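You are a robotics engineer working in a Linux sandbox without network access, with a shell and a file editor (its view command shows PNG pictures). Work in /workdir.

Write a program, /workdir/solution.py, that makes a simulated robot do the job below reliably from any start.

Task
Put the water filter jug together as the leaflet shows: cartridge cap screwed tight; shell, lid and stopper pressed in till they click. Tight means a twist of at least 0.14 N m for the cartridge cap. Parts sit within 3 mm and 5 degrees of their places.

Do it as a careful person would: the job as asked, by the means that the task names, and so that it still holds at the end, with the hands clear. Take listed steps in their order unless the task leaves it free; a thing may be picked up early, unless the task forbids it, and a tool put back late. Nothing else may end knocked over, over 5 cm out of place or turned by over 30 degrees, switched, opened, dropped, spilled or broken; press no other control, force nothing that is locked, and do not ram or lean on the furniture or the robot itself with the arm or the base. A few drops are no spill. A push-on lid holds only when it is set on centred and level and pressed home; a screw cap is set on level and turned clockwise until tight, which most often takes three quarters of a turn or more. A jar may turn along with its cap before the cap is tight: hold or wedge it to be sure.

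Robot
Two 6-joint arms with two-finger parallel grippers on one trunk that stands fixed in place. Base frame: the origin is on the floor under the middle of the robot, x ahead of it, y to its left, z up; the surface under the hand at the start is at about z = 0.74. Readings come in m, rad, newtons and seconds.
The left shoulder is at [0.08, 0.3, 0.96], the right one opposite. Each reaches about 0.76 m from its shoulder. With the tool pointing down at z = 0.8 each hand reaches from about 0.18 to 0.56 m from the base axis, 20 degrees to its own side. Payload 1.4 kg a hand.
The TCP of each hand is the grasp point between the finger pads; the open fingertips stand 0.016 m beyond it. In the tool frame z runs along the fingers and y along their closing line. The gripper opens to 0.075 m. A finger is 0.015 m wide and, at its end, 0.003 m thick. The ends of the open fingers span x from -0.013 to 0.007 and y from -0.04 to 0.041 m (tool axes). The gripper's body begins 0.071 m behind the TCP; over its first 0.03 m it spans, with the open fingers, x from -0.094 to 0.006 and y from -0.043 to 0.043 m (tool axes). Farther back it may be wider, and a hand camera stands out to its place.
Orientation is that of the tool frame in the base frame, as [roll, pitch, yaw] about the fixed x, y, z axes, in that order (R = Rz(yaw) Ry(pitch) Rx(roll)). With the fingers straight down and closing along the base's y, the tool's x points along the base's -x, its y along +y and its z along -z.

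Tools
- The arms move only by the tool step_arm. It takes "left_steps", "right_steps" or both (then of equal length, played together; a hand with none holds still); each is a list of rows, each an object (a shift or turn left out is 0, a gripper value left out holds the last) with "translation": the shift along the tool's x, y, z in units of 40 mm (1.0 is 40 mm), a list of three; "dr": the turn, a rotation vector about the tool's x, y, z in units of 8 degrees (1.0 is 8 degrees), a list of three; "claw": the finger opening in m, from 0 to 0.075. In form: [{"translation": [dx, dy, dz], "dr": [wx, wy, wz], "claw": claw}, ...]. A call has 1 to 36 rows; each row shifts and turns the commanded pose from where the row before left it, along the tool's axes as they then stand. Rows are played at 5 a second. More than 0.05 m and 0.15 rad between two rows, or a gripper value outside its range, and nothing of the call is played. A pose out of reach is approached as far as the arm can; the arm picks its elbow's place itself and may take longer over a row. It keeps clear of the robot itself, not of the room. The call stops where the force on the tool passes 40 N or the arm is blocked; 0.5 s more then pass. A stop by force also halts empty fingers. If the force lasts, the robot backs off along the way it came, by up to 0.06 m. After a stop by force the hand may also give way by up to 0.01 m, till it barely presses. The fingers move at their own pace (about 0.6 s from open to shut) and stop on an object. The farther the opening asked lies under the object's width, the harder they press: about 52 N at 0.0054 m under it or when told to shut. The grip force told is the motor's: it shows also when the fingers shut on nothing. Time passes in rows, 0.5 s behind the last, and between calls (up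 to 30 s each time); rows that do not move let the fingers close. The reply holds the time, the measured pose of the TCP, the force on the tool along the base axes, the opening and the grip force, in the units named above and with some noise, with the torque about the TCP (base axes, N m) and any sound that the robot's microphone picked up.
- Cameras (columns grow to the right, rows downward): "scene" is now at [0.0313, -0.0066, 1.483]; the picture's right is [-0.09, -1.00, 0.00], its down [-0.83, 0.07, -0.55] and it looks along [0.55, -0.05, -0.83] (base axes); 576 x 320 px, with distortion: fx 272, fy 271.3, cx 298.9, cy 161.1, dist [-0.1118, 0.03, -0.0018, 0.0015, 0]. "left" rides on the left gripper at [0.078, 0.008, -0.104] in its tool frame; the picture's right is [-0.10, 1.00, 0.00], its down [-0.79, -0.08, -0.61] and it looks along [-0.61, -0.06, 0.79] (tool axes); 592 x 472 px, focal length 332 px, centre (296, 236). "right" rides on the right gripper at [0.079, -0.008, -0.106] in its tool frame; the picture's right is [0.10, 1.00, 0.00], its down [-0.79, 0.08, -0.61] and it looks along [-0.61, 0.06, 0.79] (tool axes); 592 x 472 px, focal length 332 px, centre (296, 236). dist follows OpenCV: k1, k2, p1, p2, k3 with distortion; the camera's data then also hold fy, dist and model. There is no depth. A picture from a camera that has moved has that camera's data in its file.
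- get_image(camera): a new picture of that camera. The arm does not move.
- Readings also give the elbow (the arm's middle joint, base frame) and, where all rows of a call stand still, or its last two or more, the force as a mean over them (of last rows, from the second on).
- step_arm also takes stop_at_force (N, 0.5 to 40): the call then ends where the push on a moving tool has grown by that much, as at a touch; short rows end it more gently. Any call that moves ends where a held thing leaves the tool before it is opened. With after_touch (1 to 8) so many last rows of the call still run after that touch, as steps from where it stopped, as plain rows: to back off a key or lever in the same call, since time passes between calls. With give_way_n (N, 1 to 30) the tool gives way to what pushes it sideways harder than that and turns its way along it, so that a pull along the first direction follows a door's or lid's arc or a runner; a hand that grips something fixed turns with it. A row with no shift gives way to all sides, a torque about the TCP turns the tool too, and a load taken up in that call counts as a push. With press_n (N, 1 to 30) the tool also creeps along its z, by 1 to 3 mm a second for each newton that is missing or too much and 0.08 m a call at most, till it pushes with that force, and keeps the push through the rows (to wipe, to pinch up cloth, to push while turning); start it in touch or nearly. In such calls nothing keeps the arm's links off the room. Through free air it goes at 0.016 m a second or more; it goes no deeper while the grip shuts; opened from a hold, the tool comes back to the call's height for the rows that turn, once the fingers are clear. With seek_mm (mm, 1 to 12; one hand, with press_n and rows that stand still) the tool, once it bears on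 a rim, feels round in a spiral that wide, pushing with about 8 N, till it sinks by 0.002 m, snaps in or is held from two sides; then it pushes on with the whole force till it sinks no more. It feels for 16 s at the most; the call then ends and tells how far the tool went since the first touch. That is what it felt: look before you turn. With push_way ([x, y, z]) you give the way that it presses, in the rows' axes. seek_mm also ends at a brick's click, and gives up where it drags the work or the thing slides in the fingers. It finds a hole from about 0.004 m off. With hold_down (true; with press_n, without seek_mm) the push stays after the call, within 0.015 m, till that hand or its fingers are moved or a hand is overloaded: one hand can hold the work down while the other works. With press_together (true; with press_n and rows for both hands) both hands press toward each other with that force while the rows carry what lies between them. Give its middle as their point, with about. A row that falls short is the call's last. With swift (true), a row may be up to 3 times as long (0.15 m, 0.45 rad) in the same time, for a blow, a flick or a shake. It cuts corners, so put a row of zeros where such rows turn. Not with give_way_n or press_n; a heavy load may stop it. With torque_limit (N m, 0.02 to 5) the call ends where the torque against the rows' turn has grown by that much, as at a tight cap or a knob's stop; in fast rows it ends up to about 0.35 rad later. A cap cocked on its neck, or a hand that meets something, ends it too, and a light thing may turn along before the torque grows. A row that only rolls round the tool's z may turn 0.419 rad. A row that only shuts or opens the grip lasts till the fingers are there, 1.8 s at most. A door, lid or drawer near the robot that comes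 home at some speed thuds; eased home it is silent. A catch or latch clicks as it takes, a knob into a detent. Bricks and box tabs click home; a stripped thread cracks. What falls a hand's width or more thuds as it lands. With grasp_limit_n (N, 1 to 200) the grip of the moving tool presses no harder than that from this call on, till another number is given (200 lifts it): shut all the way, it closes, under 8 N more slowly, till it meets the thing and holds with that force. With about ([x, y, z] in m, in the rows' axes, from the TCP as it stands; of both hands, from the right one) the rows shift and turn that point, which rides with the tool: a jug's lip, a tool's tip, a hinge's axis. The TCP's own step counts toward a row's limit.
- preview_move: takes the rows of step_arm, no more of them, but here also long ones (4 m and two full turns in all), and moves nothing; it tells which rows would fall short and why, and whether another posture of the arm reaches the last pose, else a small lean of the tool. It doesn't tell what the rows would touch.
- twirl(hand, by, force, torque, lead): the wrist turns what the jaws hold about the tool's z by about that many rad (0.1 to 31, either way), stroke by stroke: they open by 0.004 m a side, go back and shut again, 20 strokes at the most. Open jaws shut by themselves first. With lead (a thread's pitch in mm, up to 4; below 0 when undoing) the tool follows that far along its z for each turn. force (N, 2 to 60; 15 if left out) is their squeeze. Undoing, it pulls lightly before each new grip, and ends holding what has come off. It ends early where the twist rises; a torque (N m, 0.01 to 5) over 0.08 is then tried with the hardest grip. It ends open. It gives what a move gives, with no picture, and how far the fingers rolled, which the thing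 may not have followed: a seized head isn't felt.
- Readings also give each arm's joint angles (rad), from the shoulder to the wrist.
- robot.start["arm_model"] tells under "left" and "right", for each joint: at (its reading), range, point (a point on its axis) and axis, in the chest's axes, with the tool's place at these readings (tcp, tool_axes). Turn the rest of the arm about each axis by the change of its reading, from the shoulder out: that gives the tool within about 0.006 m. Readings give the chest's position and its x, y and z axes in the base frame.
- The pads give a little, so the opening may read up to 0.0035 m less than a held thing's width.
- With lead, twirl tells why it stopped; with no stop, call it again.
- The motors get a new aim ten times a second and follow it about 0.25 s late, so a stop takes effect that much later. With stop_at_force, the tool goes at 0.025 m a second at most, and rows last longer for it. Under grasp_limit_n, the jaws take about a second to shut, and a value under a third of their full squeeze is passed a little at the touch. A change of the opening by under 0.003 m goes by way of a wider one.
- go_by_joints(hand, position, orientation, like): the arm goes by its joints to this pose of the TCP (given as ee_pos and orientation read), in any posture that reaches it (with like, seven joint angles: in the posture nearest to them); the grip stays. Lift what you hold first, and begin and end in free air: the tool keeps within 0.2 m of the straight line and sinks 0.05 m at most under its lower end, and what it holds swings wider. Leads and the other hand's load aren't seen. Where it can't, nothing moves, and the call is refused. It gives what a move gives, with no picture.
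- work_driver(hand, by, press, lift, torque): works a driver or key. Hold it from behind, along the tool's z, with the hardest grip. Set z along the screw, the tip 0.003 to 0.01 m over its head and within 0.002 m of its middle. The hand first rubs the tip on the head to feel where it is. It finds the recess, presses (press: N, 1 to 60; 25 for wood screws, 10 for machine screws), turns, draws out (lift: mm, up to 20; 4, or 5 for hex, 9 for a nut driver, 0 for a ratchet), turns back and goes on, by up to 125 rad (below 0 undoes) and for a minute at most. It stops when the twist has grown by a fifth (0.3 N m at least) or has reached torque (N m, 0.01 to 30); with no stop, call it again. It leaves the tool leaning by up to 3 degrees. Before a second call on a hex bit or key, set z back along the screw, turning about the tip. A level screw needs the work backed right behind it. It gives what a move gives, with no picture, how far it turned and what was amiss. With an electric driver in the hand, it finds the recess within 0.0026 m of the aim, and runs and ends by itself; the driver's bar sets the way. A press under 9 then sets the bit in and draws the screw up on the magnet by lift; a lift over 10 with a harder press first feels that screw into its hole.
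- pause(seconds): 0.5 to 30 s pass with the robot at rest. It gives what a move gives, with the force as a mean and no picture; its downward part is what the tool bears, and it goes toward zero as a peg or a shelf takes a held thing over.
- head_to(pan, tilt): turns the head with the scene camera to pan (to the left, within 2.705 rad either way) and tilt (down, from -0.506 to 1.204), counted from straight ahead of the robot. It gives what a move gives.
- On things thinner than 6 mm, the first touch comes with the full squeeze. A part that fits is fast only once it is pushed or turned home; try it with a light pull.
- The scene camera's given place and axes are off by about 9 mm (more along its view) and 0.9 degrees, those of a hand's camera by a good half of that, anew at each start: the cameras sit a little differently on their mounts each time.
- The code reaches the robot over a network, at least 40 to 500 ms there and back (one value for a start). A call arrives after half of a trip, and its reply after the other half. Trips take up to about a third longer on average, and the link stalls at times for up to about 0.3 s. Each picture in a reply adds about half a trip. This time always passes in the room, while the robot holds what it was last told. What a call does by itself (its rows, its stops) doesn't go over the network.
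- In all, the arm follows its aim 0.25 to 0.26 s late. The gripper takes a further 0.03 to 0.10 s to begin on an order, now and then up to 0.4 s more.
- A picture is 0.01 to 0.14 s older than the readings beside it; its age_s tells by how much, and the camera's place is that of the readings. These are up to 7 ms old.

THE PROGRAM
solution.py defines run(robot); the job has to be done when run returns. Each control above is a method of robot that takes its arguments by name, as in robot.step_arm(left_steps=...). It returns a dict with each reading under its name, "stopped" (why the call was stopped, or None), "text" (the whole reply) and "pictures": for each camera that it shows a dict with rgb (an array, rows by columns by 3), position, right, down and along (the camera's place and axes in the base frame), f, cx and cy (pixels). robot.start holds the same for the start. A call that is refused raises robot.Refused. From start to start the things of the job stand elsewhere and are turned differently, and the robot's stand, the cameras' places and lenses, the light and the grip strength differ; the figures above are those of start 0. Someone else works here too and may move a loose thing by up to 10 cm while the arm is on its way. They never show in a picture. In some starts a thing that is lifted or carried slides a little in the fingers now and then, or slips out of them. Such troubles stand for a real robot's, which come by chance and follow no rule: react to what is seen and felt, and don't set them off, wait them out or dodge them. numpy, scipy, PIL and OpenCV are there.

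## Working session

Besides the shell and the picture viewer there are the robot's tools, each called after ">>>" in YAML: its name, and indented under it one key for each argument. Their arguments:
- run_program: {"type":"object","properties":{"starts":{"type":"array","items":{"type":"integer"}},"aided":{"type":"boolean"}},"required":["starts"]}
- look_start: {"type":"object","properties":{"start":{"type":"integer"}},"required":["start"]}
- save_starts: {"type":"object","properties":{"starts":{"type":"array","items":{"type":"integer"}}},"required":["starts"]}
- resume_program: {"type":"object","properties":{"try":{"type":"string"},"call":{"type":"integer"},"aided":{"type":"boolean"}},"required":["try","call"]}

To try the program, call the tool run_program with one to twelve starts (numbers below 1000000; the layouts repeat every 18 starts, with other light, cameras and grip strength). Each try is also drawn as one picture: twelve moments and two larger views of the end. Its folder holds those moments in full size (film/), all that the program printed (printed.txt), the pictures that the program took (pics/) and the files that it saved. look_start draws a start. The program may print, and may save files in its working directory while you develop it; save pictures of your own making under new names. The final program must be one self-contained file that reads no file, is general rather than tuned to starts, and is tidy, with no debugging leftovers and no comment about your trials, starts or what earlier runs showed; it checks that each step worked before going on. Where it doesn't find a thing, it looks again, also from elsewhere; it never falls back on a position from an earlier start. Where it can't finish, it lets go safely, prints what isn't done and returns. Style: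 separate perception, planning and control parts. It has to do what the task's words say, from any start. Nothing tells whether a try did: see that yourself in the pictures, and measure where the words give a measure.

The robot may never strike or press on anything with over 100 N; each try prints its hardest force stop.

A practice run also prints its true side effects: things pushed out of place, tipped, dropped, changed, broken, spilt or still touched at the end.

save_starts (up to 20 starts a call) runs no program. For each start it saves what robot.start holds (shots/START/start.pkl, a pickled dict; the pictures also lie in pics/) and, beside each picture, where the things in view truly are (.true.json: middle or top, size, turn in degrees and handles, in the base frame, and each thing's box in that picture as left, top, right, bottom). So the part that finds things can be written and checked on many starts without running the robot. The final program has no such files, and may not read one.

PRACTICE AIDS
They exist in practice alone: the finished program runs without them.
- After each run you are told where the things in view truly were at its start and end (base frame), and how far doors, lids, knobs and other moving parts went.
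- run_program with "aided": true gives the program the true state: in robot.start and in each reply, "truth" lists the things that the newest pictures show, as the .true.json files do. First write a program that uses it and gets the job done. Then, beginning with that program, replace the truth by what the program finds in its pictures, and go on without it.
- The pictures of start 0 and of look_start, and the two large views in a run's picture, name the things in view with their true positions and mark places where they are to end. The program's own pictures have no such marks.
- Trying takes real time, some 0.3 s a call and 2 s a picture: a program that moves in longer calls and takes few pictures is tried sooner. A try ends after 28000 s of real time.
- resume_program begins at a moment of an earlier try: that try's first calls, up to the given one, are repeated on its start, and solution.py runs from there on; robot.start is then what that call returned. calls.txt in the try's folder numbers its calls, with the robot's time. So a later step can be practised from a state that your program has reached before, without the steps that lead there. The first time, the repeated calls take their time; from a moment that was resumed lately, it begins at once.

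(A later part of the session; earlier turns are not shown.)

```bash
cd /workdir && cat src/00_geometry.py src/10_parts.py
```

```text
import cv2
import numpy as np
from scipy.spatial.transform import Rotation


class Trouble(Exception):
    """A step did not work."""


# ======================================================================================
# Geometry
# ======================================================================================

UP = np.array([0.0, 0.0, 1.0])
DEG = np.pi / 180
MM = 0.001


def unit(v):
    v = np.asarray(v, float)
    return v / np.maximum(np.linalg.norm(v, axis=-1, keepdims=True), 1e-12)


def norm(v):
    return float(np.linalg.norm(v))


def flat(v):
    """The horizontal part of a vector."""
    return np.array([v[0], v[1], 0.0])


def heading(angle):
    return np.array([np.cos(angle), np.sin(angle), 0.0])


def tilted(tilt, azimuth):
    return np.sin(tilt) * heading(azimuth) + np.cos(tilt) * UP


def directions(spacing):
    """Directions all over the sphere, about an angle apart."""
    return [tilted(tilt, azimuth) for tilt in np.linspace(0, np.pi, 1 + round(np.pi / spacing))
            for azimuth in np.linspace(0, 2 * np.pi, max(1, round(2 * np.pi * np.sin(tilt) / spacing)), endpoint=False)]


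def bearing(v):
    return float(np.arctan2(v[1], v[0]))


def wrap(angle):
    return (angle + np.pi) % (2 * np.pi) - np.pi


def angle_between(a, b):
    return float(np.arccos(np.clip(unit(a) @ unit(b), -1, 1)))


def rot(vector):
    return cv2.Rodrigues(np.array(vector, float))[0]


def rotvec(matrix):
    return Rotation.from_matrix(matrix).as_rotvec()


def rot_x(a):
    return rot([a, 0, 0])


def rot_y(a):
    return rot([0, a, 0])


def rot_z(a):
    return rot([0, 0, a])


def swing(a, b):
    """The shortest rotation that takes direction a to direction b."""
    axis = np.cross(a, b)
    if norm(axis) < 1e-9:
        axis = across(a)[0]
    return rot(unit(axis) * angle_between(a, b))


def across(axis, toward=(1.0, 0.13, 0.07)):
    """Two unit vectors square to an axis, the first as near to `toward` as can be."""
    first = unit(np.asarray(toward) - axis * (axis @ toward) + 1e-9)
    return first, np.cross(axis, first)


def box_distance(points, middle, size):
    beyond = np.abs(points - np.asarray(middle)) - np.asarray(size) / 2
    return np.linalg.norm(beyond.clip(0), axis=-1) + beyond.max(-1).clip(None, 0)


class Pose:
    """A rigid frame: rotation R and origin p."""

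    def __init__(self, R=np.eye(3), p=(0, 0, 0)):
        self.R, self.p = np.array(R, float), np.array(p, float)

    def __matmul__(self, other):
        return Pose(self.R @ other.R, self.R @ other.p + self.p)

    def apply(self, points):
        return np.asarray(points) @ self.R.T + self.p

    def inverse(self):
        return Pose(self.R.T, -self.R.T @ self.p)

    def shifted(self, by):
        return Pose(self.R, self.p + by)

    def turned(self, R, about):
        return Pose(R @ self.R, about + R @ (self.p - about))

    def toward(self, other, share):
        turn = rot(rotvec(other.R @ self.R.T) * share)
        return Pose(turn @ self.R, self.p + share * (other.p - self.p))

    def gap(self, other):
        """Distance and angle to another frame."""
        return norm(other.p - self.p), norm(rotvec(self.R.T @ other.R))


# ======================================================================================
# The parts
# ======================================================================================

class Shape:
    """A body of revolution. The profile lists (radius, height) in mm: out along the underside,
    up the outer wall and back in over the top. A third entry of 0 marks a corner that shows no line."""

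    def __init__(self, name, colour, profile):
        self.name, self.colour = name, colour
        self.corners = np.array([c[:2] for c in profile], float) * MM
        self.sharp = np.array([c[0] > 0 and c[2:] != (0,) for c in profile])
        self.ends = np.roll(self.corners, -1, axis=0)
        self.normals = unit((self.ends - self.corners)[:, ::-1] * [1, -1])
        self.radius, self.height = self.corners.max(axis=0)


class Body:
    """A shape at a place: the middle of its underside and the direction of its axis. A held one also has a grip."""

    def __init__(self, shape, foot, axis=UP, grip=None):
        self.shape, self.foot, self.axis, self.grip = shape, np.array(foot, float), unit(axis), grip

    def at(self, height):
        return self.foot + height * self.axis

    @property
    def centre(self):
        return self.at(self.shape.height / 2)

    @property
    def top(self):
        return self.at(self.shape.height)

    @property
    def tilt(self):
        return angle_between(self.axis, UP)

    def moved(self, pose):
        return Body(self.shape, pose.apply(self.foot), pose.R @ self.axis, self.grip)

    def shifted(self, by):
        return self.moved(Pose(p=by))

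    def distance(self, points):
        """How far points are from the body; below zero inside it. Far points get a quick lower bound."""
        local = points - self.foot
        z = local @ self.axis
        r = np.sqrt(np.maximum(np.einsum("ij,ij->i", local, local) - z * z, 0))
        half = self.shape.height / 2
        distance = np.hypot((r - self.shape.radius).clip(0), (np.abs(z - half) - half).clip(0))
        near = distance < 0.025
        if near.any():
            side = self.shape.ends - self.shape.corners
            offset = np.c_[r[near], z[near]][:, None] - self.shape.corners
            share = ((offset * side).sum(2) / (side ** 2).sum(1)).clip(0, 1)
            gaps = np.linalg.norm(offset - share[..., None] * side, axis=2)
            spans = (offset[..., 1] > 0) != (offset[..., 1] > side[:, 1])
            beyond = (offset[..., 1] * side[:, 0] - offset[..., 0] * side[:, 1]) * side[:, 1] > 0
            distance[near] = gaps.min(1) * (1 - 2 * ((spans & beyond).sum(1) % 2))
        return distance

    def extent(self):
        """The heights of the body's lowest and highest points."""
        r, z = self.shape.corners.T
        middle, spread = self.foot[2] + z * self.axis[2], r * np.sin(self.tilt)
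        return (middle - spread).min(), (middle + spread).max()

    def rims(self):
        """Points all round each corner of the profile."""
        e1, e2 = across(self.axis)
        phi = np.linspace(0, 2 * np.pi, 24, endpoint=False)[:, None, None]
        r, z = self.shape.corners.T[:, :, None]
        return (self.foot + z * self.axis + r * (np.cos(phi) * e1 + np.sin(phi) * e2)).reshape(-1, 3)

    def crossings(self, eye, rays):
        """Where rays from the eye cross each face, twice at most: multiples of the rays, infinite where they don't."""
        start = eye - self.foot
        z0, dz = start @ self.axis, (rays @ self.axis)[:, None]
        side0, side = start - z0 * self.axis, rays - dz * self.axis
        a, b, c = (side ** 2).sum(1)[:, None], (side @ side0)[:, None], side0 @ side0
        (r1, h1), (r2, h2) = self.shape.corners.T, self.shape.ends.T
        level = np.abs(h2 - h1) < 1e-6
        slope = (r2 - r1) / np.where(level, 1, h2 - h1)
        r0, dr = r1 + slope * (z0 - h1), slope * dz
        qa, qb, qc = a - dr * dr, b - r0 * dr, c - r0 * r0
        with np.errstate(all="ignore"):
            t = (-qb + np.sqrt(qb * qb - qa * qc) * [[[-1]], [[1]]]) / qa
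            h = z0 + t * dz
            hits = np.where(~level & (t > 0) & ((h - h1) * (h - h2) <= 0), t, np.inf)
            t = (h1 - z0) / dz
            r = np.sqrt(a * t * t + 2 * b * t + c)
            hits[0] = np.where(level & (t > 0) & ((r - r1) * (r - r2) <= 0), t, hits[0])
        return hits

    def cast(self, eye, rays):
        """Where rays from the eye first meet the body: multiples of each ray, and the normals there."""
        hits = self.crossings(eye, rays).min(0)
        t, normal = hits.min(1), self.shape.normals[hits.argmin(1)]
        local = eye + np.where(np.isfinite(t), t, 0)[:, None] * rays - self.foot
        return t, normal[:, :1] * unit(local - np.outer(local @ self.axis, self.axis)) + normal[:, 1:] * self.axis

    def lines(self, eye, spacing):
        """Points along the rims and the flanks seen from the eye, with tangents and outward directions."""
        shape = self.shape
        e1, e2 = across(self.axis, eye - self.foot)
        eye_r, eye_z = (eye - self.foot) @ e1, (eye - self.foot) @ self.axis
        rows = []
        for i, ((r, z), (r2, z2), (nr, nz)) in enumerate(zip(shape.corners, shape.ends, shape.normals)):
            if shape.sharp[i]:
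                phi = np.linspace(-np.pi, np.pi, max(10, int(2 * np.pi * r / spacing)), endpoint=False)
                out = unit(shape.normals[i] + shape.normals[i - 1])
                rows.append(np.c_[phi, np.tile([r, z, *out, 0], (len(phi), 1))])
            count = int(np.hypot(r2 - r, z2 - z) / spacing + 0.3)
            cosine = (nr * r - nz * (eye_z - z)) / (nr * eye_r) if nr > 0.5 else 1
            if count and abs(cosine) < 1:
                s = (np.arange(count) + 0.5) / count
                for phi in (np.arccos(cosine), -np.arccos(cosine)):
                    rows.append(np.c_[np.full(count, phi), r + s * (r2 - r), z + s * (z2 - z),
                                      np.tile([nr, nz, 1], (count, 1))])
        phi, r, z, nr, nz, flank = np.vstack(rows).T[:, :, None]
        radial = np.cos(phi) * e1 + np.sin(phi) * e2
        tangent = np.where(flank > 0, nr * self.axis - nz * radial, np.cos(phi) * e2 - np.sin(phi) * e1)
        return self.foot + r * radial + z * self.axis, tangent, nr * radial + nz * self.axis


def centred(shape, centre, axis):
    return Body(shape, centre - unit(axis) * shape.height / 2, axis)


def turned_over(body):
    return Body(body.shape, body.top, -body.axis)


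def rod(name, colour, start, end, radius):
    length = norm(end - start) / MM
    return Body(Shape(name, colour, [(0, 0), (radius / MM, 0, 0), (radius / MM, length, 0), (0, length)]), start, end - start)


class Jug(Body):
    """The jug, with the direction in which its handle points. The spout is opposite."""

    HANDLE = MM * np.array([[(66, 31), (91, 41)], [(100.5, 52), (104.5, 132)], [(93, 146), (68, 147)]])
    # The angles from the handle's direction at which a sight finds both flanks free of the handle and the spout.
    CLEAR_SIGHTS = DEG * np.array([-135, -120, -28, -14, 0, 14, 28, 120, 135, 180])

    def __init__(self, foot, axis, handle):
        super().__init__(JUG, foot, axis)
        self.handle = across(self.axis, handle)[0]

    def moved(self, pose):
        return Jug(pose.apply(self.foot), pose.R @ self.axis, pose.R @ self.handle)

    def pieces(self):
        """The jug itself and the three bars of its handle."""
        ends = self.foot + self.HANDLE @ np.array([self.handle, self.axis])
        return [self] + [rod("handle", "blue", start, end, 7.7 * MM) for start, end in ends]

    def distance(self, points):
        local = (points - self.foot) @ np.c_[(*across(self.axis, self.handle), self.axis)]
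        return np.min([super().distance(points), box_distance(local, (0.087, 0, 0.089), (0.05, 0.016, 0.132)),
                       box_distance(local, (-0.069, 0, 0.11), (0.016, 0.024, 0.12))], axis=0)

    def lines(self, eye, spacing):
        lines = super().lines(eye, spacing)
        round_there = (lines[0] - self.foot) @ self.handle > -0.05
        return [column[round_there] for column in lines]


class Grip:
    """A way to pinch a part, in mm and degrees.

    width: the thickness between the pads.
    height: the height on the part to which the fingertips reach.
    leans: the angles that the fingers may make with the part's axis. Without them, the middle of the pads
        is at that height, and the fingers may come from any side.
    wall: the radius of the wall, if only that is pinched.
    lengthwise: whether the pads are on the part's two ends instead."""

    def __init__(self, width, height, leans=None, wall=0, lengthwise=False):
        self.width, self.height, self.wall, self.lengthwise = width * MM, height * MM, wall * MM, lengthwise
        self.any_side = leans is None
        self.leans = np.array(leans or range(-180, 180, 15)) * DEG
        self.opening = min(MAX_OPENING, self.width + 0.03)


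class Part(Shape):
    """A shape that is to be fitted, with what it takes to handle it, in mm and degrees.

    seat, mouth, release: heights over the fitted tank's underside of the part's own underside when it
        is home, of the rim that it has to pass, and of its underside when the fingers let go.
    grips: first the one with which it is fitted, then those with which it can be moved or turned over.
    lean: the most that the fingers may lean from the axis inside the tank.
    rests, rights: the tilts at which it can lie on a table, and some from which it rights itself.
    press: the finger opening with which it is pressed till it, or what is under it, clicks."""

    def __init__(self, name, colour, profile, seat, mouth, release, grips, lean, rests, rights, press=None):
        super().__init__(name, colour, profile)
        self.seat, self.mouth, self.release = seat * MM, mouth * MM, release * MM
        self.grips, self.lean = grips, lean * DEG
        self.rests, self.rights = np.array(rests) * DEG, np.array(rights) * DEG
        self.press = None if press is None else press * MM


MAX_OPENING = 0.075
FROM_ABOVE = (-50, -45, -40, -30, -15, 0, 10, 15, 20, 25, 30, 35, 40, 45, 50, 55)
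OVER_A_DISC = (*FROM_ABOVE, 60, 70)
OVER_AN_END = (-70, -60, *OVER_A_DISC)
FROM_BELOW = (125, 135, 145, 160, 180, 200, 215, 225, 235)

JUG = Shape("jug", "glass", [(0, 0), (60.3, 0), (64.5, 170), (61.8, 170), (57.3, 4, 0), (0, 4)])
TANK = Part("tank", "white",
            [(26.3, 2.2, 0), (50, 0, 0), (55.1, 4.2), (58.3, 50), (67, 50), (67, 53), (57.5, 53), (58, 72), (55.3, 72),
             (52.6, 4.5, 0), (26.3, 3)],
            seat=0, mouth=50, release=0, grips=(Grip(3, 58.5, FROM_ABOVE, wall=56.5), Grip(29.5, 14, FROM_BELOW, wall=41)),
            lean=45, rests=(0, 75, 180), rights=(30,))
SHELL = Part("cartridge shell", "blue",
             [(0, 0), (24.2, 0.6), (25.4, 3, 0), (25.3, 37.8), (31, 37.8), (31, 41.8), (25.3, 41.8), (25.4, 75), (22.6, 75),
              (22.6, 3, 0), (0, 3)],
             seat=-34.3, mouth=3, release=-24, grips=(Grip(50.6, 57, OVER_AN_END), Grip(62, 39.8)),
             lean=38, rests=(0, 81, 180), rights=(12,), press=44)
BLOCK = Part("carbon block", "black",
             [(0, 0), (21, 0.8), (21.1, 2, 0), (21.1, 60, 0), (21, 61.1), (0, 62)],
             seat=-30.3, mouth=41, release=-1, grips=(Grip(42, 44, OVER_AN_END), Grip(42, 31), Grip(62, 31, [0], lengthwise=True)),
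             lean=45, rests=(0, 90), rights=(12,))
SCREEN = Part("screen", "white",
              [(0, 0), (20.8, 0, 0), (21.3, 0.4), (21.3, 2.5), (5.8, 2.5), (5.8, 17.9, 0), (5.4, 18.9), (0, 19)],
              seat=32, mouth=41, release=32.5, grips=(Grip(11.4, 7, OVER_A_DISC), Grip(42.6, 1.2)),
              lean=45, rests=(0, 134), rights=(25, 55))
CAP = Part("cartridge cap", "white",
           [(0, 23, 0), (26.7, 23, 0), (26.7, 0), (30.05, 0), (30.15, 23.7, 0), (29.5, 25), (0, 26.7)],
           seat=30.5, mouth=41, release=35, grips=(Grip(59, 10.5, OVER_AN_END), Grip(59, 13)),
           lean=36, rests=(0, 90, 180), rights=(30,), press=20)
LID = Part("lid", "blue",
           [(18.4, 10.9), (52.2, 7.9, 0), (52.2, 0), (54.4, 0), (54.4, 8.9), (60, 8.9), (60, 11.8), (42, 13.4, 0), (22.4, 14.5),
            (22.4, 28), (18.4, 28)],
           seat=64.7, mouth=72, release=65, grips=(Grip(43.8, 17, OVER_A_DISC), Grip(2.5, 6, FROM_BELOW, wall=53.3)),
           lean=45, rests=(0, 180), rights=(25, 72), press=36)
STOPPER = Part("stopper", "white",
               [(0, 0), (16.5, 0), (16.5, 9.8), (22, 9.8), (21.8, 12.3), (8.8, 12.7), (8.8, 27, 0), (8.3, 28.6), (0, 28.6)],
               seat=83.4, mouth=92.7, release=84, grips=(Grip(17.6, 15.5, OVER_A_DISC), Grip(44, 11)),
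               lean=45, rests=(0, 61, 129), rights=(20, 42), press=0)
PARTS = (TANK, SHELL, BLOCK, SCREEN, CAP, LID, STOPPER)  # in the leaflet's order
CLICKING = (SHELL, LID, STOPPER)
TANK_OVER_JUG = 0.120

TABLE_Z = 0.74
BOARD_SIZE = np.array([0.22, 0.66, 0.016])
BOARD_Z = TABLE_Z + BOARD_SIZE[2]
```

```bash
cd /workdir && cat src/20_vision.py src/30_scene.py
```

```text
# ======================================================================================
# Perception: fitting outlines to pictures
# ======================================================================================

PAINT = {"white": (200, 202, 200), "blue": (55, 105, 185), "black": (40, 40, 42)}
GROUND_PAINT = (125.0, 95.0, 60.0)
GLASS_STEP = (-1.3, 0.0, 1.3)  # a wall of the jug makes things bluer; a step longer than 1 lets fainter edges count
# One finger's outline as its hand's camera sees it, in tool axes, y counted from the pad.
FINGER = MM * np.array([(3.2, 25.2, -60.2), (5.6, 23.3, -49.4), (5.5, 7.5, -11.4), (5.3, 2.6, 16.3),
                        (3.9, 0.3, 16.8), (-8.6, -0.4, 12.9), (-55.4, 2.5, -40.2)])


def sample(image, xy):
    """Bilinear look-up of an image at pixel positions of shape (n, m, 2)."""
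    xy = xy.astype(np.float32)
    return cv2.remap(image, xy[..., 0], xy[..., 1], cv2.INTER_LINEAR, borderMode=cv2.BORDER_REPLICATE)


def ramp(value, low, high):
    return np.clip((value - low) / (high - low), 0, 1)


def camera_of(picture):
    axes = np.c_[picture["right"], picture["down"], picture["along"]]
    return Pose(Rotation.from_matrix(axes).as_matrix(), picture["position"])


def finger_outlines(opening):
    return [(FINGER + [0, opening / 2, 0]) * [1, side, 1] for side in (1, -1)]


class View:
    """A picture freed of distortion, with its camera's frame."""

    def __init__(self, picture, camera=None, zoom=1):
        self.camera = camera or camera_of(picture)
        self.f = zoom * float(picture["f"])
        self.middle = zoom * np.array([picture["cx"], picture["cy"]]) - 0.5
        self.rgb = np.asarray(picture["rgb"], np.float32)
        if "dist" in picture:
            lens = np.array([[picture["f"], 0, picture["cx"] - 0.5], [0, picture["fy"], picture["cy"] - 0.5], [0, 0, 1]])
            ideal = np.array([[self.f, 0, self.middle[0]], [0, self.f, self.middle[1]], [0, 0, 1]])
            size = (zoom * self.rgb.shape[1], zoom * self.rgb.shape[0])
            maps = cv2.initUndistortRectifyMap(lens, np.array(picture["dist"], float), None, ideal, size, cv2.CV_32FC1)
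            self.rgb = cv2.remap(self.rgb, *maps, cv2.INTER_CUBIC, borderMode=cv2.BORDER_REPLICATE).clip(0, 255)
        elif zoom != 1:
            self.rgb = cv2.resize(self.rgb, None, fx=zoom, fy=zoom, interpolation=cv2.INTER_CUBIC).clip(0, 255)
        self.smooth = cv2.GaussianBlur(self.rgb, (0, 0), 0.6)
        self.brightness = np.median(self.rgb[::8, ::8].mean(2)) + 10
        self.gx = cv2.Scharr(self.smooth, -1, 1, 0) / 32
        self.gy = cv2.Scharr(self.smooth, -1, 0, 1) / 32
        self.free = np.zeros(self.rgb.shape[:2], np.uint8)
        self.free[3:-3, 3:-3] = 1
        self._coarse = None

    def project(self, points):
        local = (np.asarray(points) - self.camera.p) @ self.camera.R
        return self.middle + self.f * local[..., :2] / np.maximum(local[..., 2:], 0.005)

    def rays(self, pixels):
        xy = (np.asarray(pixels, float) - self.middle) / self.f
        return np.concatenate([xy, np.ones_like(xy[..., :1])], -1) @ self.camera.R.T

    def on_level(self, pixels, z):
        """The points at height z that these pixels show."""
        rays = self.rays(pixels)
        return self.camera.p + rays * (z - self.camera.p[2]) / np.minimum(rays[..., 2:], -1e-3)

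    def shows(self, pixels):
        x, y = np.rint(pixels).astype(int).T
        return self.free[np.clip(y, 0, len(self.free) - 1), np.clip(x, 0, self.free.shape[1] - 1)] > 0

    def overlap(self, a, b):
        """Whether two bodies may overlap in the picture."""
        sights = [body.centre - self.camera.p for body in (a, b)]
        sizes = [np.hypot(body.shape.radius, body.shape.height / 2) / norm(sight) for body, sight in zip((a, b), sights)]
        return angle_between(*sights) < np.arcsin(np.minimum(sizes, 1)).sum()

    def cover(self, points, margin=3):
        """Leaves out the area that a polygon in space hides."""
        polygon = [np.rint(self.project(points)).astype(np.int32)]
        cv2.fillPoly(self.free, polygon, 0)
        cv2.polylines(self.free, polygon, True, 0, 2 * margin + 1)

    def cover_gripper(self, tool, opening):
        for finger in finger_outlines(opening):
            self.cover(tool.apply(finger))
        self.cover(tool.apply([(5 * MM, y, z) for y, z in ((-0.1, -0.057), (0.1, -0.057), (0.1, -0.1), (-0.1, -0.1))]))

    def normals(self, points, tangents):
        along = unit(self.project(points + 1e-4 * tangents) - self.project(points))
        return along[:, ::-1] * [1, -1]

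    def slopes(self, points, normals):
        """How far each point's image moves along its normal, per metre that the point moves."""
        local = (points - self.camera.p) @ self.camera.R
        depth = local[:, 2:]
        return (self.f / depth * np.c_[normals, -(normals * local[:, :2] / depth).sum(1)]) @ self.camera.R.T

    def paint(self, pixels, bodies):
        """The colours that the bodies, lit from above, should have at these pixels."""
        rays = self.rays(pixels)
        depth, colour = np.full(len(rays), np.inf), np.tile(GROUND_PAINT, (len(rays), 1))
        for body in bodies:
            t, normal = body.cast(self.camera.p, rays)
            nearer = t < depth
            depth[nearer] = t[nearer]
            colour[nearer] = (0.6 + 0.4 * normal[nearer, 2:]) * PAINT[body.shape.colour]
        return colour

    def edges(self, pixels, normals, contrast, reach):
        """For each outline point: how far along its normal the best fitting edge lies, and how clear it is."""
        steps = np.arange(-2 * reach - 1, 2 * reach + 1.01, 0.5)
        xy = pixels[:, None] + steps[:, None] * normals[:, None]
        gx, gy = sample(self.gx, xy), sample(self.gy, xy)
        nx, ny = normals.T[:, :, None, None].astype(np.float32)
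        crossing, along = gx * nx + gy * ny, gx * ny - gy * nx
        size = np.sqrt(np.einsum("ijk,ijk->ij", crossing, crossing))
        level = 1.2 + 0.02 * sample(self.smooth, xy[:, ::3]).mean(axis=(1, 2))[:, None]
        level /= np.linalg.norm(contrast, axis=1, keepdims=True).clip(1)
        clear = np.maximum(size - 1.5 * np.sqrt(np.einsum("ijk,ijk->ij", along, along)), 0) / level
        clear = clear ** 2 / (1 + clear ** 2) * (0.8 + 0.2 * np.tanh(clear / 6))
        clear *= np.einsum("ijk,ik->ij", crossing, contrast.astype(np.float32)) >= -0.1 * size
        before, here, after = size[:, :-2], size[:, 1:-1], size[:, 2:]
        clear = clear[:, 1:-1] * ((here >= before) & (here > after))
        offset = steps[1:-1] + 0.25 * np.clip((after - before) / np.maximum(2 * here - before - after, 1e-6), -1, 1)
        pick = np.arange(len(pixels)), (clear * np.exp(-0.5 * (offset / reach) ** 2)).argmax(1)
        return offset[pick], clear[pick]

    def coarse(self):
        """Colour gradients at half size, scaled by the brightness around them, in a blank frame."""
        if self._coarse is None:
            small = cv2.pyrDown(self.rgb)
            scale = self.free[::2, ::2, None] / (48 + cv2.blur(small.mean(2), (7, 7))[..., None])
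            self._coarse = [np.pad(scale * cv2.Scharr(small, -1, *d), ((80, 80), (80, 80), (0, 0))) for d in ((1, 0), (0, 1))]
        return self._coarse


def outline(view, bodies, others=(), pitch=3.0):
    """The visible edge points of bodies, their tangents, and the colour step expected across each."""
    eye = view.camera.p
    solid = [b for b in (*bodies, *others) if b.shape.colour in PAINT]
    pieces = []
    for body in bodies:
        points, tangents, outward = body.lines(eye, pitch * norm(body.centre - eye) / view.f)
        near = [other for other in solid if view.overlap(body, other)]
        seen = view.shows(view.project(points))
        for other in near:
            seen[seen] = other.crossings(eye, points[seen] + 0.15 * MM * outward[seen] - eye).min((0, 2)) > 1
        points, tangents = points[seen], tangents[seen]
        pixels, normals = view.project(points), view.normals(points, tangents)
        if body.shape.colour in PAINT:
            before, after = np.split(view.paint(np.vstack([pixels - 0.5 * normals, pixels + 0.5 * normals]), near), 2)
            pieces.append((points, tangents, unit(after - before) * (np.linalg.norm(after - before, axis=1)[:, None] > 18)))
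        else:
            before, after = (np.isfinite(body.crossings(eye, view.rays(pixels + s * normals))).sum((0, 2)) for s in (-0.5, 0.5))
            edge = before != after
            pieces.append((points[edge], tangents[edge], np.outer(np.sign(after - before)[edge], GLASS_STEP)))
    return [np.vstack(column) for column in zip(*pieces)]


def shares(pixels):
    """Weights by which outline points that fall on the same spot count as one."""
    _, spot, crowd = np.unique(pixels // 2.5 @ [1, 10000], return_inverse=True, return_counts=True)
    return 1 / crowd[spot]


def robust_step(jacobian, offset, clear, reach, stiffness, so_far):
    """One step of a reweighted least-squares fit to edges under a prior. Also gives each point's agreement."""
    step = np.zeros(len(so_far))
    for _ in range(4):
        weighted = jacobian.T * (clear / (1 + ((offset - jacobian @ step) / (0.5 * reach)) ** 2) ** 1.5)
        step = np.linalg.solve(weighted @ jacobian + stiffness, weighted @ offset - stiffness @ so_far)
    return step, clear * np.exp(-0.5 * ((offset - jacobian @ step) / 0.8) ** 2)


def refine(view, bodies, others=(), reaches=(4, 3, 2, 1.5, 1, 1), place_sd=0.03, axis_sd=0.1):
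    """Moves bodies as one until their outline lies on the picture's edges. Gives the match, 0 to 1, and them."""
    pivot, total, moved = bodies[0].centre, np.zeros(6), list(bodies)
    stiffness = 4 * np.diag(np.r_[np.ones(3) * place_sd, np.ones(3) * axis_sd] ** -2)
    for reach in reaches:
        points, tangents, contrast = outline(view, moved, others)
        if len(points) < 15:
            return 0.0, moved
        normals = view.normals(points, tangents)
        offset, clear = view.edges(view.project(points), normals, contrast, reach)
        slope = view.slopes(points, normals)
        jacobian = np.c_[slope, np.cross(points - moved[0].centre, slope)]
        step, agreement = robust_step(jacobian, offset, clear, reach, stiffness, total)
        total += step
        moved = [b.moved(Pose().turned(rot(total[3:]), pivot).shifted(total[:3])) for b in bodies]
    weights = shares(view.project(points))
    return float(agreement @ weights / (weights.sum() + 5)), moved


def slide(view, bodies, others, window, count=3):
    """Slides the bodies' outline over a window of the picture. Gives the best scores with the bodies moved there."""
    points, tangents, contrast = outline(view, bodies, others, 5.0)
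    if len(points) < 12:
        return []
    keep = slice(None, None, 1 + len(points) // 160)
    cells = np.rint(view.project(points[keep]) / 2).astype(int) + 80
    normals = view.normals(points[keep], tangents[keep])
    half = int(np.clip(window / 2, 2, 78))
    score = np.zeros((2 * half + 1, 2 * half + 1), np.float32)
    for (x, y), (nx, ny), step in zip(cells, normals.astype(np.float32), contrast[keep].astype(np.float32)):
        gx, gy = (g[y - half:y + half + 1, x - half:x + half + 1] for g in view.coarse())
        crossing, along = gx * nx + gy * ny, gx * ny - gy * nx
        size = np.einsum("ijk,ijk->ij", crossing, crossing)
        score += (crossing @ step >= 0) * size / (1 / max(1, step @ step) + size + 6 * np.einsum("ijk,ijk->ij", along, along))
    ys, xs = np.nonzero(score >= cv2.dilate(score, np.ones((5, 5))))
    eye, centre, found = view.camera.p, bodies[0].centre, []
    for i in np.argsort(-score[ys, xs])[:count]:
        ray = view.rays(view.project(centre) + 2.0 * np.array([xs[i] - half, ys[i] - half]))
        shift = ray * ((centre - eye) @ view.camera.R[:, 2]) + eye - centre
        found.append((float(score[ys[i], xs[i]]) / (len(cells) + 3), [b.shifted(shift) for b in bodies]))
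    return found


def best_first(scored):
    return sorted(scored, key=lambda entry: -entry[0])


def likeness(view, bodies, others):
    """1 if the picture has the first body's colour where that body should show, and down to a half if it hasn't."""
    body, eye = bodies[0], view.camera.p
    middle, rim = view.project(body.centre), view.project(body.rims()[::5])
    pixels = np.vstack([middle + share * (rim - middle) for share in (0.4, 0.85)])
    rays = view.rays(pixels)
    depth = body.cast(eye, rays)[0]
    seen = view.shows(pixels) & np.isfinite(depth)
    for other in (*bodies[1:], *others):
        if other.shape.colour in PAINT and view.overlap(body, other):
            seen &= other.cast(eye, rays)[0] > depth
    if seen.sum() < 5:
        return 1.0
    colours = sample(view.smooth, pixels[None, seen])[0] + 10
    blueness, light = np.median(colours[:, 2] / colours[:, 0]), np.median(colours.mean(1)) / view.brightness
    alike = {"white": ramp(blueness, 0.62, 0.76) * ramp(blueness, 1.7, 1.35) * ramp(light, 0.4, 0.6),
             "blue": ramp(blueness, 1.0, 1.25), "black": ramp(light, 1.2, 0.9)}
    return 0.5 + 0.5 * float(alike.get(body.shape.colour, 1))


def locate(view, bodies, others=(), radius=0.015, axis_sd=0.1):
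    """Finds bodies, as one, within a radius of where they are expected. Gives the match and them."""
    def ranked(fits):
        return best_first((score * (likeness(view, moved, others) if radius > 0.01 else 1), moved) for score, moved in fits)

    sight = bodies[0].centre - view.camera.p
    steps = int(np.clip(radius / (0.03 * norm(sight)), 1, 4))
    trials = []
    for depth in np.linspace(-0.8, 0.8, 2 * steps + 1) * radius:
        trials += slide(view, [b.shifted(unit(sight) * depth) for b in bodies], others, view.f * radius / norm(sight))
    starts = [bodies] + [moved for _, moved in ranked(trials)[:4]]
    _, found = ranked(refine(view, start, others, axis_sd=axis_sd) for start in starts)[0]
    return ranked(refine(view, found, others, (*wider, 1.5, 1, 1), axis_sd=axis_sd) for wider in ((), (9, 6, 4, 3, 2)))[0]


def calibrate_mount(shots, stated):
    """Where a hand's camera truly sits in the tool frame, from (picture, opening) pairs that show the fingers."""
    views = [View(picture) for picture, _ in shots]
    models = []
    for _, opening in shots:
        rows = [(a + s * (b - a), side * unit(b - a))
                for side, finger in zip((1, -1), finger_outlines(opening))
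                for a, b, count in zip(finger, finger[1:], (6, 24, 10, 2, 5, 24))
                for s in (np.arange(count) + 1.5) / (count + 2)]
        models.append([np.array(column) for column in zip(*rows)])
    stiffness = np.diag([0.004 ** -2] * 3 + [0.006 ** -2] * 3)

    def fit(error, reaches):
        for reach in reaches:
            terms = []
            for view, (points, tangents) in zip(views, models):
                view.camera = Pose(rot(error[3:]) @ stated.R, stated.p + error[:3])
                pixels, normals = view.project(points), view.normals(points, tangents)
                offset, clear = view.edges(pixels, normals, np.full((len(points), 3), -0.58), reach)
                slope = view.slopes(points, normals)
                terms.append((-np.c_[slope, np.cross(points - view.camera.p, slope)], offset, clear * view.shows(pixels)))
            step, agreement = robust_step(*map(np.concatenate, zip(*terms)), reach, stiffness, error)
            error = error + step
        return float(agreement.mean()), error

    starts = [np.r_[stated.R @ shift, 0, 0, 0] for shift in 0.008 * np.vstack([np.zeros(3), np.eye(3), -np.eye(3)])]
    _, error = best_first(fit(start, (12, 10, 8, 6, 4, 3, 2)) for start in starts)[0]
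    match, error = fit(error, (2, 1.5, 1, 1, 1))
    return match, Pose(rot(error[3:]) @ stated.R, stated.p + error[:3])


# ======================================================================================
# Perception: what is known of the table
# ======================================================================================

# The robot's shoulder plate, mast and arm pedestals: the middle and the size of each.
TRUNK = (((0.04, 0, 0.827), (0.29, 0.87, 0.06)), ((0, 0, 1.2), (0.1, 0.1, 0.7)),
         ((0.06, 0.3, 0.92), (0.12, 0.12, 0.16)), ((0.06, -0.3, 0.92), (0.12, 0.12, 0.16)))
BACKDROP = 0.22  # from the board's middle to the leaflet and the baskets, which lean away
SEEN, SEEN_AGAIN = 0.42, 0.32  # the least match at which a part counts as found, and as found where it is expected


def on_jug(body):
    return body.centre[2] > BOARD_Z + 0.11


class Scene:
    """The board, the jug on it, the parts that lie about and those that are in the jug, in the base frame."""

    def __init__(self, board, eye):
        self.board = board  # the middle of its upper face
        self.eye = eye  # the place of the head's camera
        self.jug = Jug(board.p, UP, -board.R[:, 1])
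        self.loose, self.inserted = {}, []
        self.ruled_out = []  # parts, each with a spot where a close look did not find it

    def shift(self, by):
        self.board, self.eye, self.jug = self.board.shifted(by), self.eye + by, self.jug.shifted(by)
        self.loose = {part: body.shifted(by) for part, body in self.loose.items()}

    def seated(self, part, height=None):
        """A part on the jug's axis: at its seat, or at another height over the tank's underside."""
        return Body(part, self.jug.at(TANK_OVER_JUG + (part.seat if height is None else height)))

    def bodies(self, ignore=()):
        everything = [self.jug, *self.loose.values(), *map(self.seated, self.inserted)]
        return [body for body in everything if body.shape not in ignore]

    def beside_board(self, points):
        """How far points are from the board, seen from above; below zero over it."""
        return box_distance(self.board.inverse().apply(points)[..., :2], 0, BOARD_SIZE[:2])

    def distance(self, points, ignore=(), ground=True):
        """How far points are from the nearest thing."""
        local = self.board.inverse().apply(points)
        distances = [box_distance(points, *box) for box in TRUNK] + [0.9 * (BACKDROP - local[:, 0] + 0.45 * local[:, 2])]
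        if ground:
            distances += [points[:, 2] - TABLE_Z, box_distance(local, -BOARD_SIZE[2] / 2 * UP, BOARD_SIZE)]
        return np.min(distances + [body.distance(points) for body in self.bodies(ignore)], axis=0)

    def may_hold(self, part, spot):
        """Whether a part could lie at a spot on the table."""
        x, y, _ = self.board.inverse().apply(spot)
        return (-0.21 < x < BACKDROP and abs(y) < 0.58 and norm(flat(spot - self.jug.foot)) > 0.05 + 0.7 * part.radius
                and all(other is not part or norm(flat(spot - place)) > 0.025 for other, place in self.ruled_out))

    def supports(self, body):
        """Whether a body lies on the table or on something there, short of the backdrop, as far as a hand can tell."""
        gaps = [other.distance(body.rims()).min() for other in self.bodies([body.shape])]
        height = body.foot[2] - self.lying(body.shape, body.centre, body.axis).foot[2]
        return (height < 0.035 or min(gaps) < 0.015) and self.board.inverse().apply(body.centre)[0] < BACKDROP

    def lying(self, part, spot, axis):
        """A part with its middle over a spot: at rest on the board, or else touching the table."""
        body = centred(part, flat(spot), axis)
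        at_rest = np.abs(part.rests - body.tilt).min() < DEG
        on_board = self.beside_board(spot) < (0.4 if at_rest else -1) * part.radius
        return body.shifted(((BOARD_Z if on_board else TABLE_Z) - body.extent()[0]) * UP)

    def settled(self, body, guess):
        """A body that a hand has seen, freed of that hand's errors: at rest, and in the line in which the head saw it.
        One that lies on something else stays as it was seen."""
        rest = min(body.shape.rests, key=lambda tilt: abs(tilt - body.tilt))
        axis = tilted(rest, bearing(body.axis)) if abs(rest - body.tilt) < 6 * DEG else body.axis
        grounded = self.lying(body.shape, body.centre, axis)
        if self.distance(grounded.rims(), [body.shape], ground=False).min() < 0 and body.foot[2] > grounded.foot[2] + 0.008:
            return body
        if norm(flat(body.centre - guess.centre)) > 0.025:
            return grounded
        body, sight = self.lying(body.shape, guess.centre, axis), guess.centre - self.eye
        return body.shifted(flat(sight) * (body.centre - guess.centre)[2] / sight[2])

    def in_place(self, body):
        """Whether a part is where it is to be let go in the jug, or lower."""
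        part, seat = body.shape, self.seated(body.shape)
        return (norm(flat(body.centre - seat.centre)) < 6 * MM and body.tilt < 6 * DEG
                and body.foot[2] - seat.foot[2] < min(part.release - part.seat, 0.012) + 4 * MM)

    def likely_axes(self, part, spot):
        """The ways in which a part tends to lie at a spot: upright, propped on the board's edge, or on its side."""
        axes = [UP]
        if abs(self.beside_board(spot)) < part.radius + 0.02:
            outward = [self.beside_board(spot + step) - self.beside_board(spot - step) for step in 0.005 * np.eye(3)]
            steepest = np.arctan(1.3 * BOARD_SIZE[2] / part.radius)
            axes += [tilted(share * steepest, bearing(outward)) for share in (0.55, 0.95)]
        for tilt in part.rests[1:]:
            axes += [tilted(tilt, azimuth) for azimuth in np.arange(0, 360 if tilt < 3 else 1, 20) * DEG]
        return axes

    def free_spots(self, part, margin, apart=0.07):
        """Spots on the board, or on the table next to it, with a margin of room around the part."""
        grid = np.array([(x, y, 0.02) for x in np.arange(-0.15, 0.081, 0.01) for y in np.arange(-0.46, 0.461, 0.02)])
        spots = self.board.apply(grid)
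        room = np.minimum(self.distance(spots, [part], ground=False), np.linalg.norm(spots - self.jug.foot, axis=1) - JUG.radius)
        spare = np.minimum(room - margin, np.abs(self.beside_board(spots)) - margin / 8) - part.radius
        chosen = []
        for i in np.argsort(-spare):
            if spare[i] > 0 and all(norm(spots[i] - other) > apart for other in chosen):
                chosen.append(spots[i])
        return chosen


def fits_from(view, starts, others, radius, count):
    """Slides each of several bodies over the picture, and fits the most promising. Gives their matches and them."""
    trials = []
    for body in starts:
        for score, (moved,) in slide(view, [body], others, view.f * radius / norm(body.centre - view.camera.p), 1):
            trials.append((score * likeness(view, [moved], others), moved))
    fits = [locate(view, [start], others, 0.014, 0.2) for _, start in best_first(trials)[:count]]
    return [(match, turned_over(body) if body.shape is BLOCK and body.axis[2] < 0 else body) for match, (body,) in fits]


def mistaken(view, body):
    """Whether the screen's disc shows no holes, or the stopper's shows some."""
    if body.shape not in (SCREEN, STOPPER) or angle_between(body.axis, view.camera.p - body.centre) > 65 * DEG:
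        return False
    (e1, e2), (turn, radius) = across(body.axis), np.linspace((0, 0.011), (6 * np.pi, 0.018), 120).T[:, :, None]
    level = body.shape.corners[body.shape.corners[:, 0] > 0.02, 1].max()
    grey = sample(view.smooth, view.project(body.at(level) + radius * (np.cos(turn) * e1 + np.sin(turn) * e2))[None])[0].mean(1)
    return (np.percentile(np.abs(np.diff(grey)), 70) > 0.07 * grey.mean()) != (body.shape is SCREEN)


def merit(view, match, body, others):
    """How much of the picture a body explains: a plain outline may match as well as a rich one, but tells less."""
    size = shares(view.project(outline(view, [body], others)[0])).sum()
    return (match - 0.33 - 0.03 * body.tilt - 0.1 * mistaken(view, body)) * size


def most_telling(view, fits, others):
    return max(fits, key=lambda fit: (fit[0] > SEEN, merit(view, *fit, others)), default=(0.0, None))


def recognise(view, scene, guess, radius=0.035):
    """Finds what lies where a part is thought to be: that part or one like it in a likely way, or else that part
    in any way. Gives the match and the body."""
    def best(fits):
        return most_telling(view, [(match, body) for match, body in fits if body and scene.supports(body)], others)

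    def in_likely_ways(part):
        starts = [scene.lying(part, guess.centre, axis) for axis in [guess.axis] + scene.likely_axes(part, guess.centre)]
        return [fit for upright, count in ((True, 2), (False, 4))
                for fit in fits_from(view, [b for b in starts if (b.tilt < 55 * DEG) == upright], others, radius, count)]

    wanted, others, eye = guess.shape, scene.bodies([guess.shape]), view.camera.p
    match, body = best(in_likely_ways(wanted))
    rivals = [fit for part in PARTS if part not in (wanted, *scene.inserted) and part.colour == wanted.colour
              and abs(part.radius - wanted.radius) < 0.01 for fit in in_likely_ways(part) if fit[0] > SEEN + 0.15]
    if match > SEEN:
        rivals = [(score, rival) for score, rival in rivals
                  if angle_between(rival.centre - eye, body.centre - eye) < wanted.radius / norm(body.centre - eye)]
    match, body = best([(match, body), *rivals])
    if match > SEEN + 0.1:
        return match, body
    starts = [scene.lying(wanted, guess.centre, axis).shifted(rise * UP) for axis in directions(18 * DEG) for rise in (0, 0.02)]
    return best([(match, body), *fits_from(view, starts, scene.bodies(scene.loose), radius, 10)])


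def recognise_on_jug(view, scene, part):
    """Finds a part that lies in any way on the jug or in it. Gives the match and the body."""
    stack = [scene.seated(other) for other in scene.inserted] or scene.jug.pieces()
    match, (host, *_) = locate(view, stack, (), 0.03, 0.06)
    if match > 0.2:
        view.camera = view.camera.turned(swing(host.axis, UP), host.foot).shifted(stack[0].foot - host.foot)
    low, high = scene.seated(part).centre, scene.seated(part, max(part.mouth, TANK.height) + 0.01).centre
    centres, fits = np.linspace(low, high, 2 + int(norm(high - low) / 0.018)), []
    for axes in ([UP], directions(22 * DEG)):
        fits += fits_from(view, [centred(part, centre, axis) for centre in centres for axis in axes], stack, 0.05, 6)
    return most_telling(view, fits, stack)


def seat_of(view, tank, part, others):
    """Finds a part on the axis of the tank. Gives the match, its height over the tank's underside and its tilt there."""
    starts = [Body(part, tank.at(part.seat + rise), tank.axis) for rise in np.arange(-2, 13, 2) * MM]
    match, (body,) = best_first(refine(view, [start], others, (3, 2, 1.5, 1), (5e-5, 5e-5, 0.01), 0.05) for start in starts)[0]
    return match, float((body.foot - tank.foot) @ tank.axis), angle_between(body.axis, tank.axis)


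def tank_offset(view, stack, handle):
    """Finds the tank with what is on it, and the jug's wall below. Gives the match and the tank's offset from the jug's axis."""
    _, stack = locate(view, stack, (), 0.035, 0.05)
    sight = unit(flat(stack[0].foot - view.camera.p))
    shifts = [MM * (farther * sight + higher * UP) for farther in (-8, 0, 8) for higher in (-3, 0, 3)]
    found, stack = best_first(refine(view, [b.shifted(shift) for b in stack], (), (6, 4, 3, 2, 1.5, 1, 1)) for shift in shifts)[0]
    tank = stack[0]
    jug = Jug(tank.at(-TANK_OVER_JUG), tank.axis, handle)
    starts = [jug] + [jug.shifted(3 * MM * heading(azimuth)) for azimuth in np.arange(8) * np.pi / 4]
    match, (jug,) = best_first(refine(view, [start], stack, (3, 2, 1.5, 1, 1), (0.005, 0.005, 0.003), 0.03) for start in starts)[0]
    return min(found, match), flat(tank.at(TANK.mouth) - jug.top)


class Fix:
    """Where the fitted tank's underside is for one arm, from a look by its hand. The readings misjudge how
    the hand leans, and the upright tank shows by how much."""

    def __init__(self, tool, tank):
        level = swing(tank.axis, UP)
        self.origin = tool.p + level @ (tank.foot - tool.p)
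        self.skew = Pose(tool.R.T @ level @ tool.R)

    def expected(self, tool, body):
        """A body counted from the tank's underside, as the hand's camera should find it."""
        return body.shifted(self.origin).moved(tool @ (tool @ self.skew).inverse())

    def place_of(self, tool, held):
        """A part given in the tool frame, counted from the tank's underside."""
        return held.moved(tool @ self.skew).shifted(-self.origin)

    def pose_for(self, near, held, height):
        """The tool pose that puts a held part upright at a height on the tank's axis."""
        return carrying(near @ self.skew, held, Body(held.shape, self.origin + height * UP)) @ self.skew.inverse()
```

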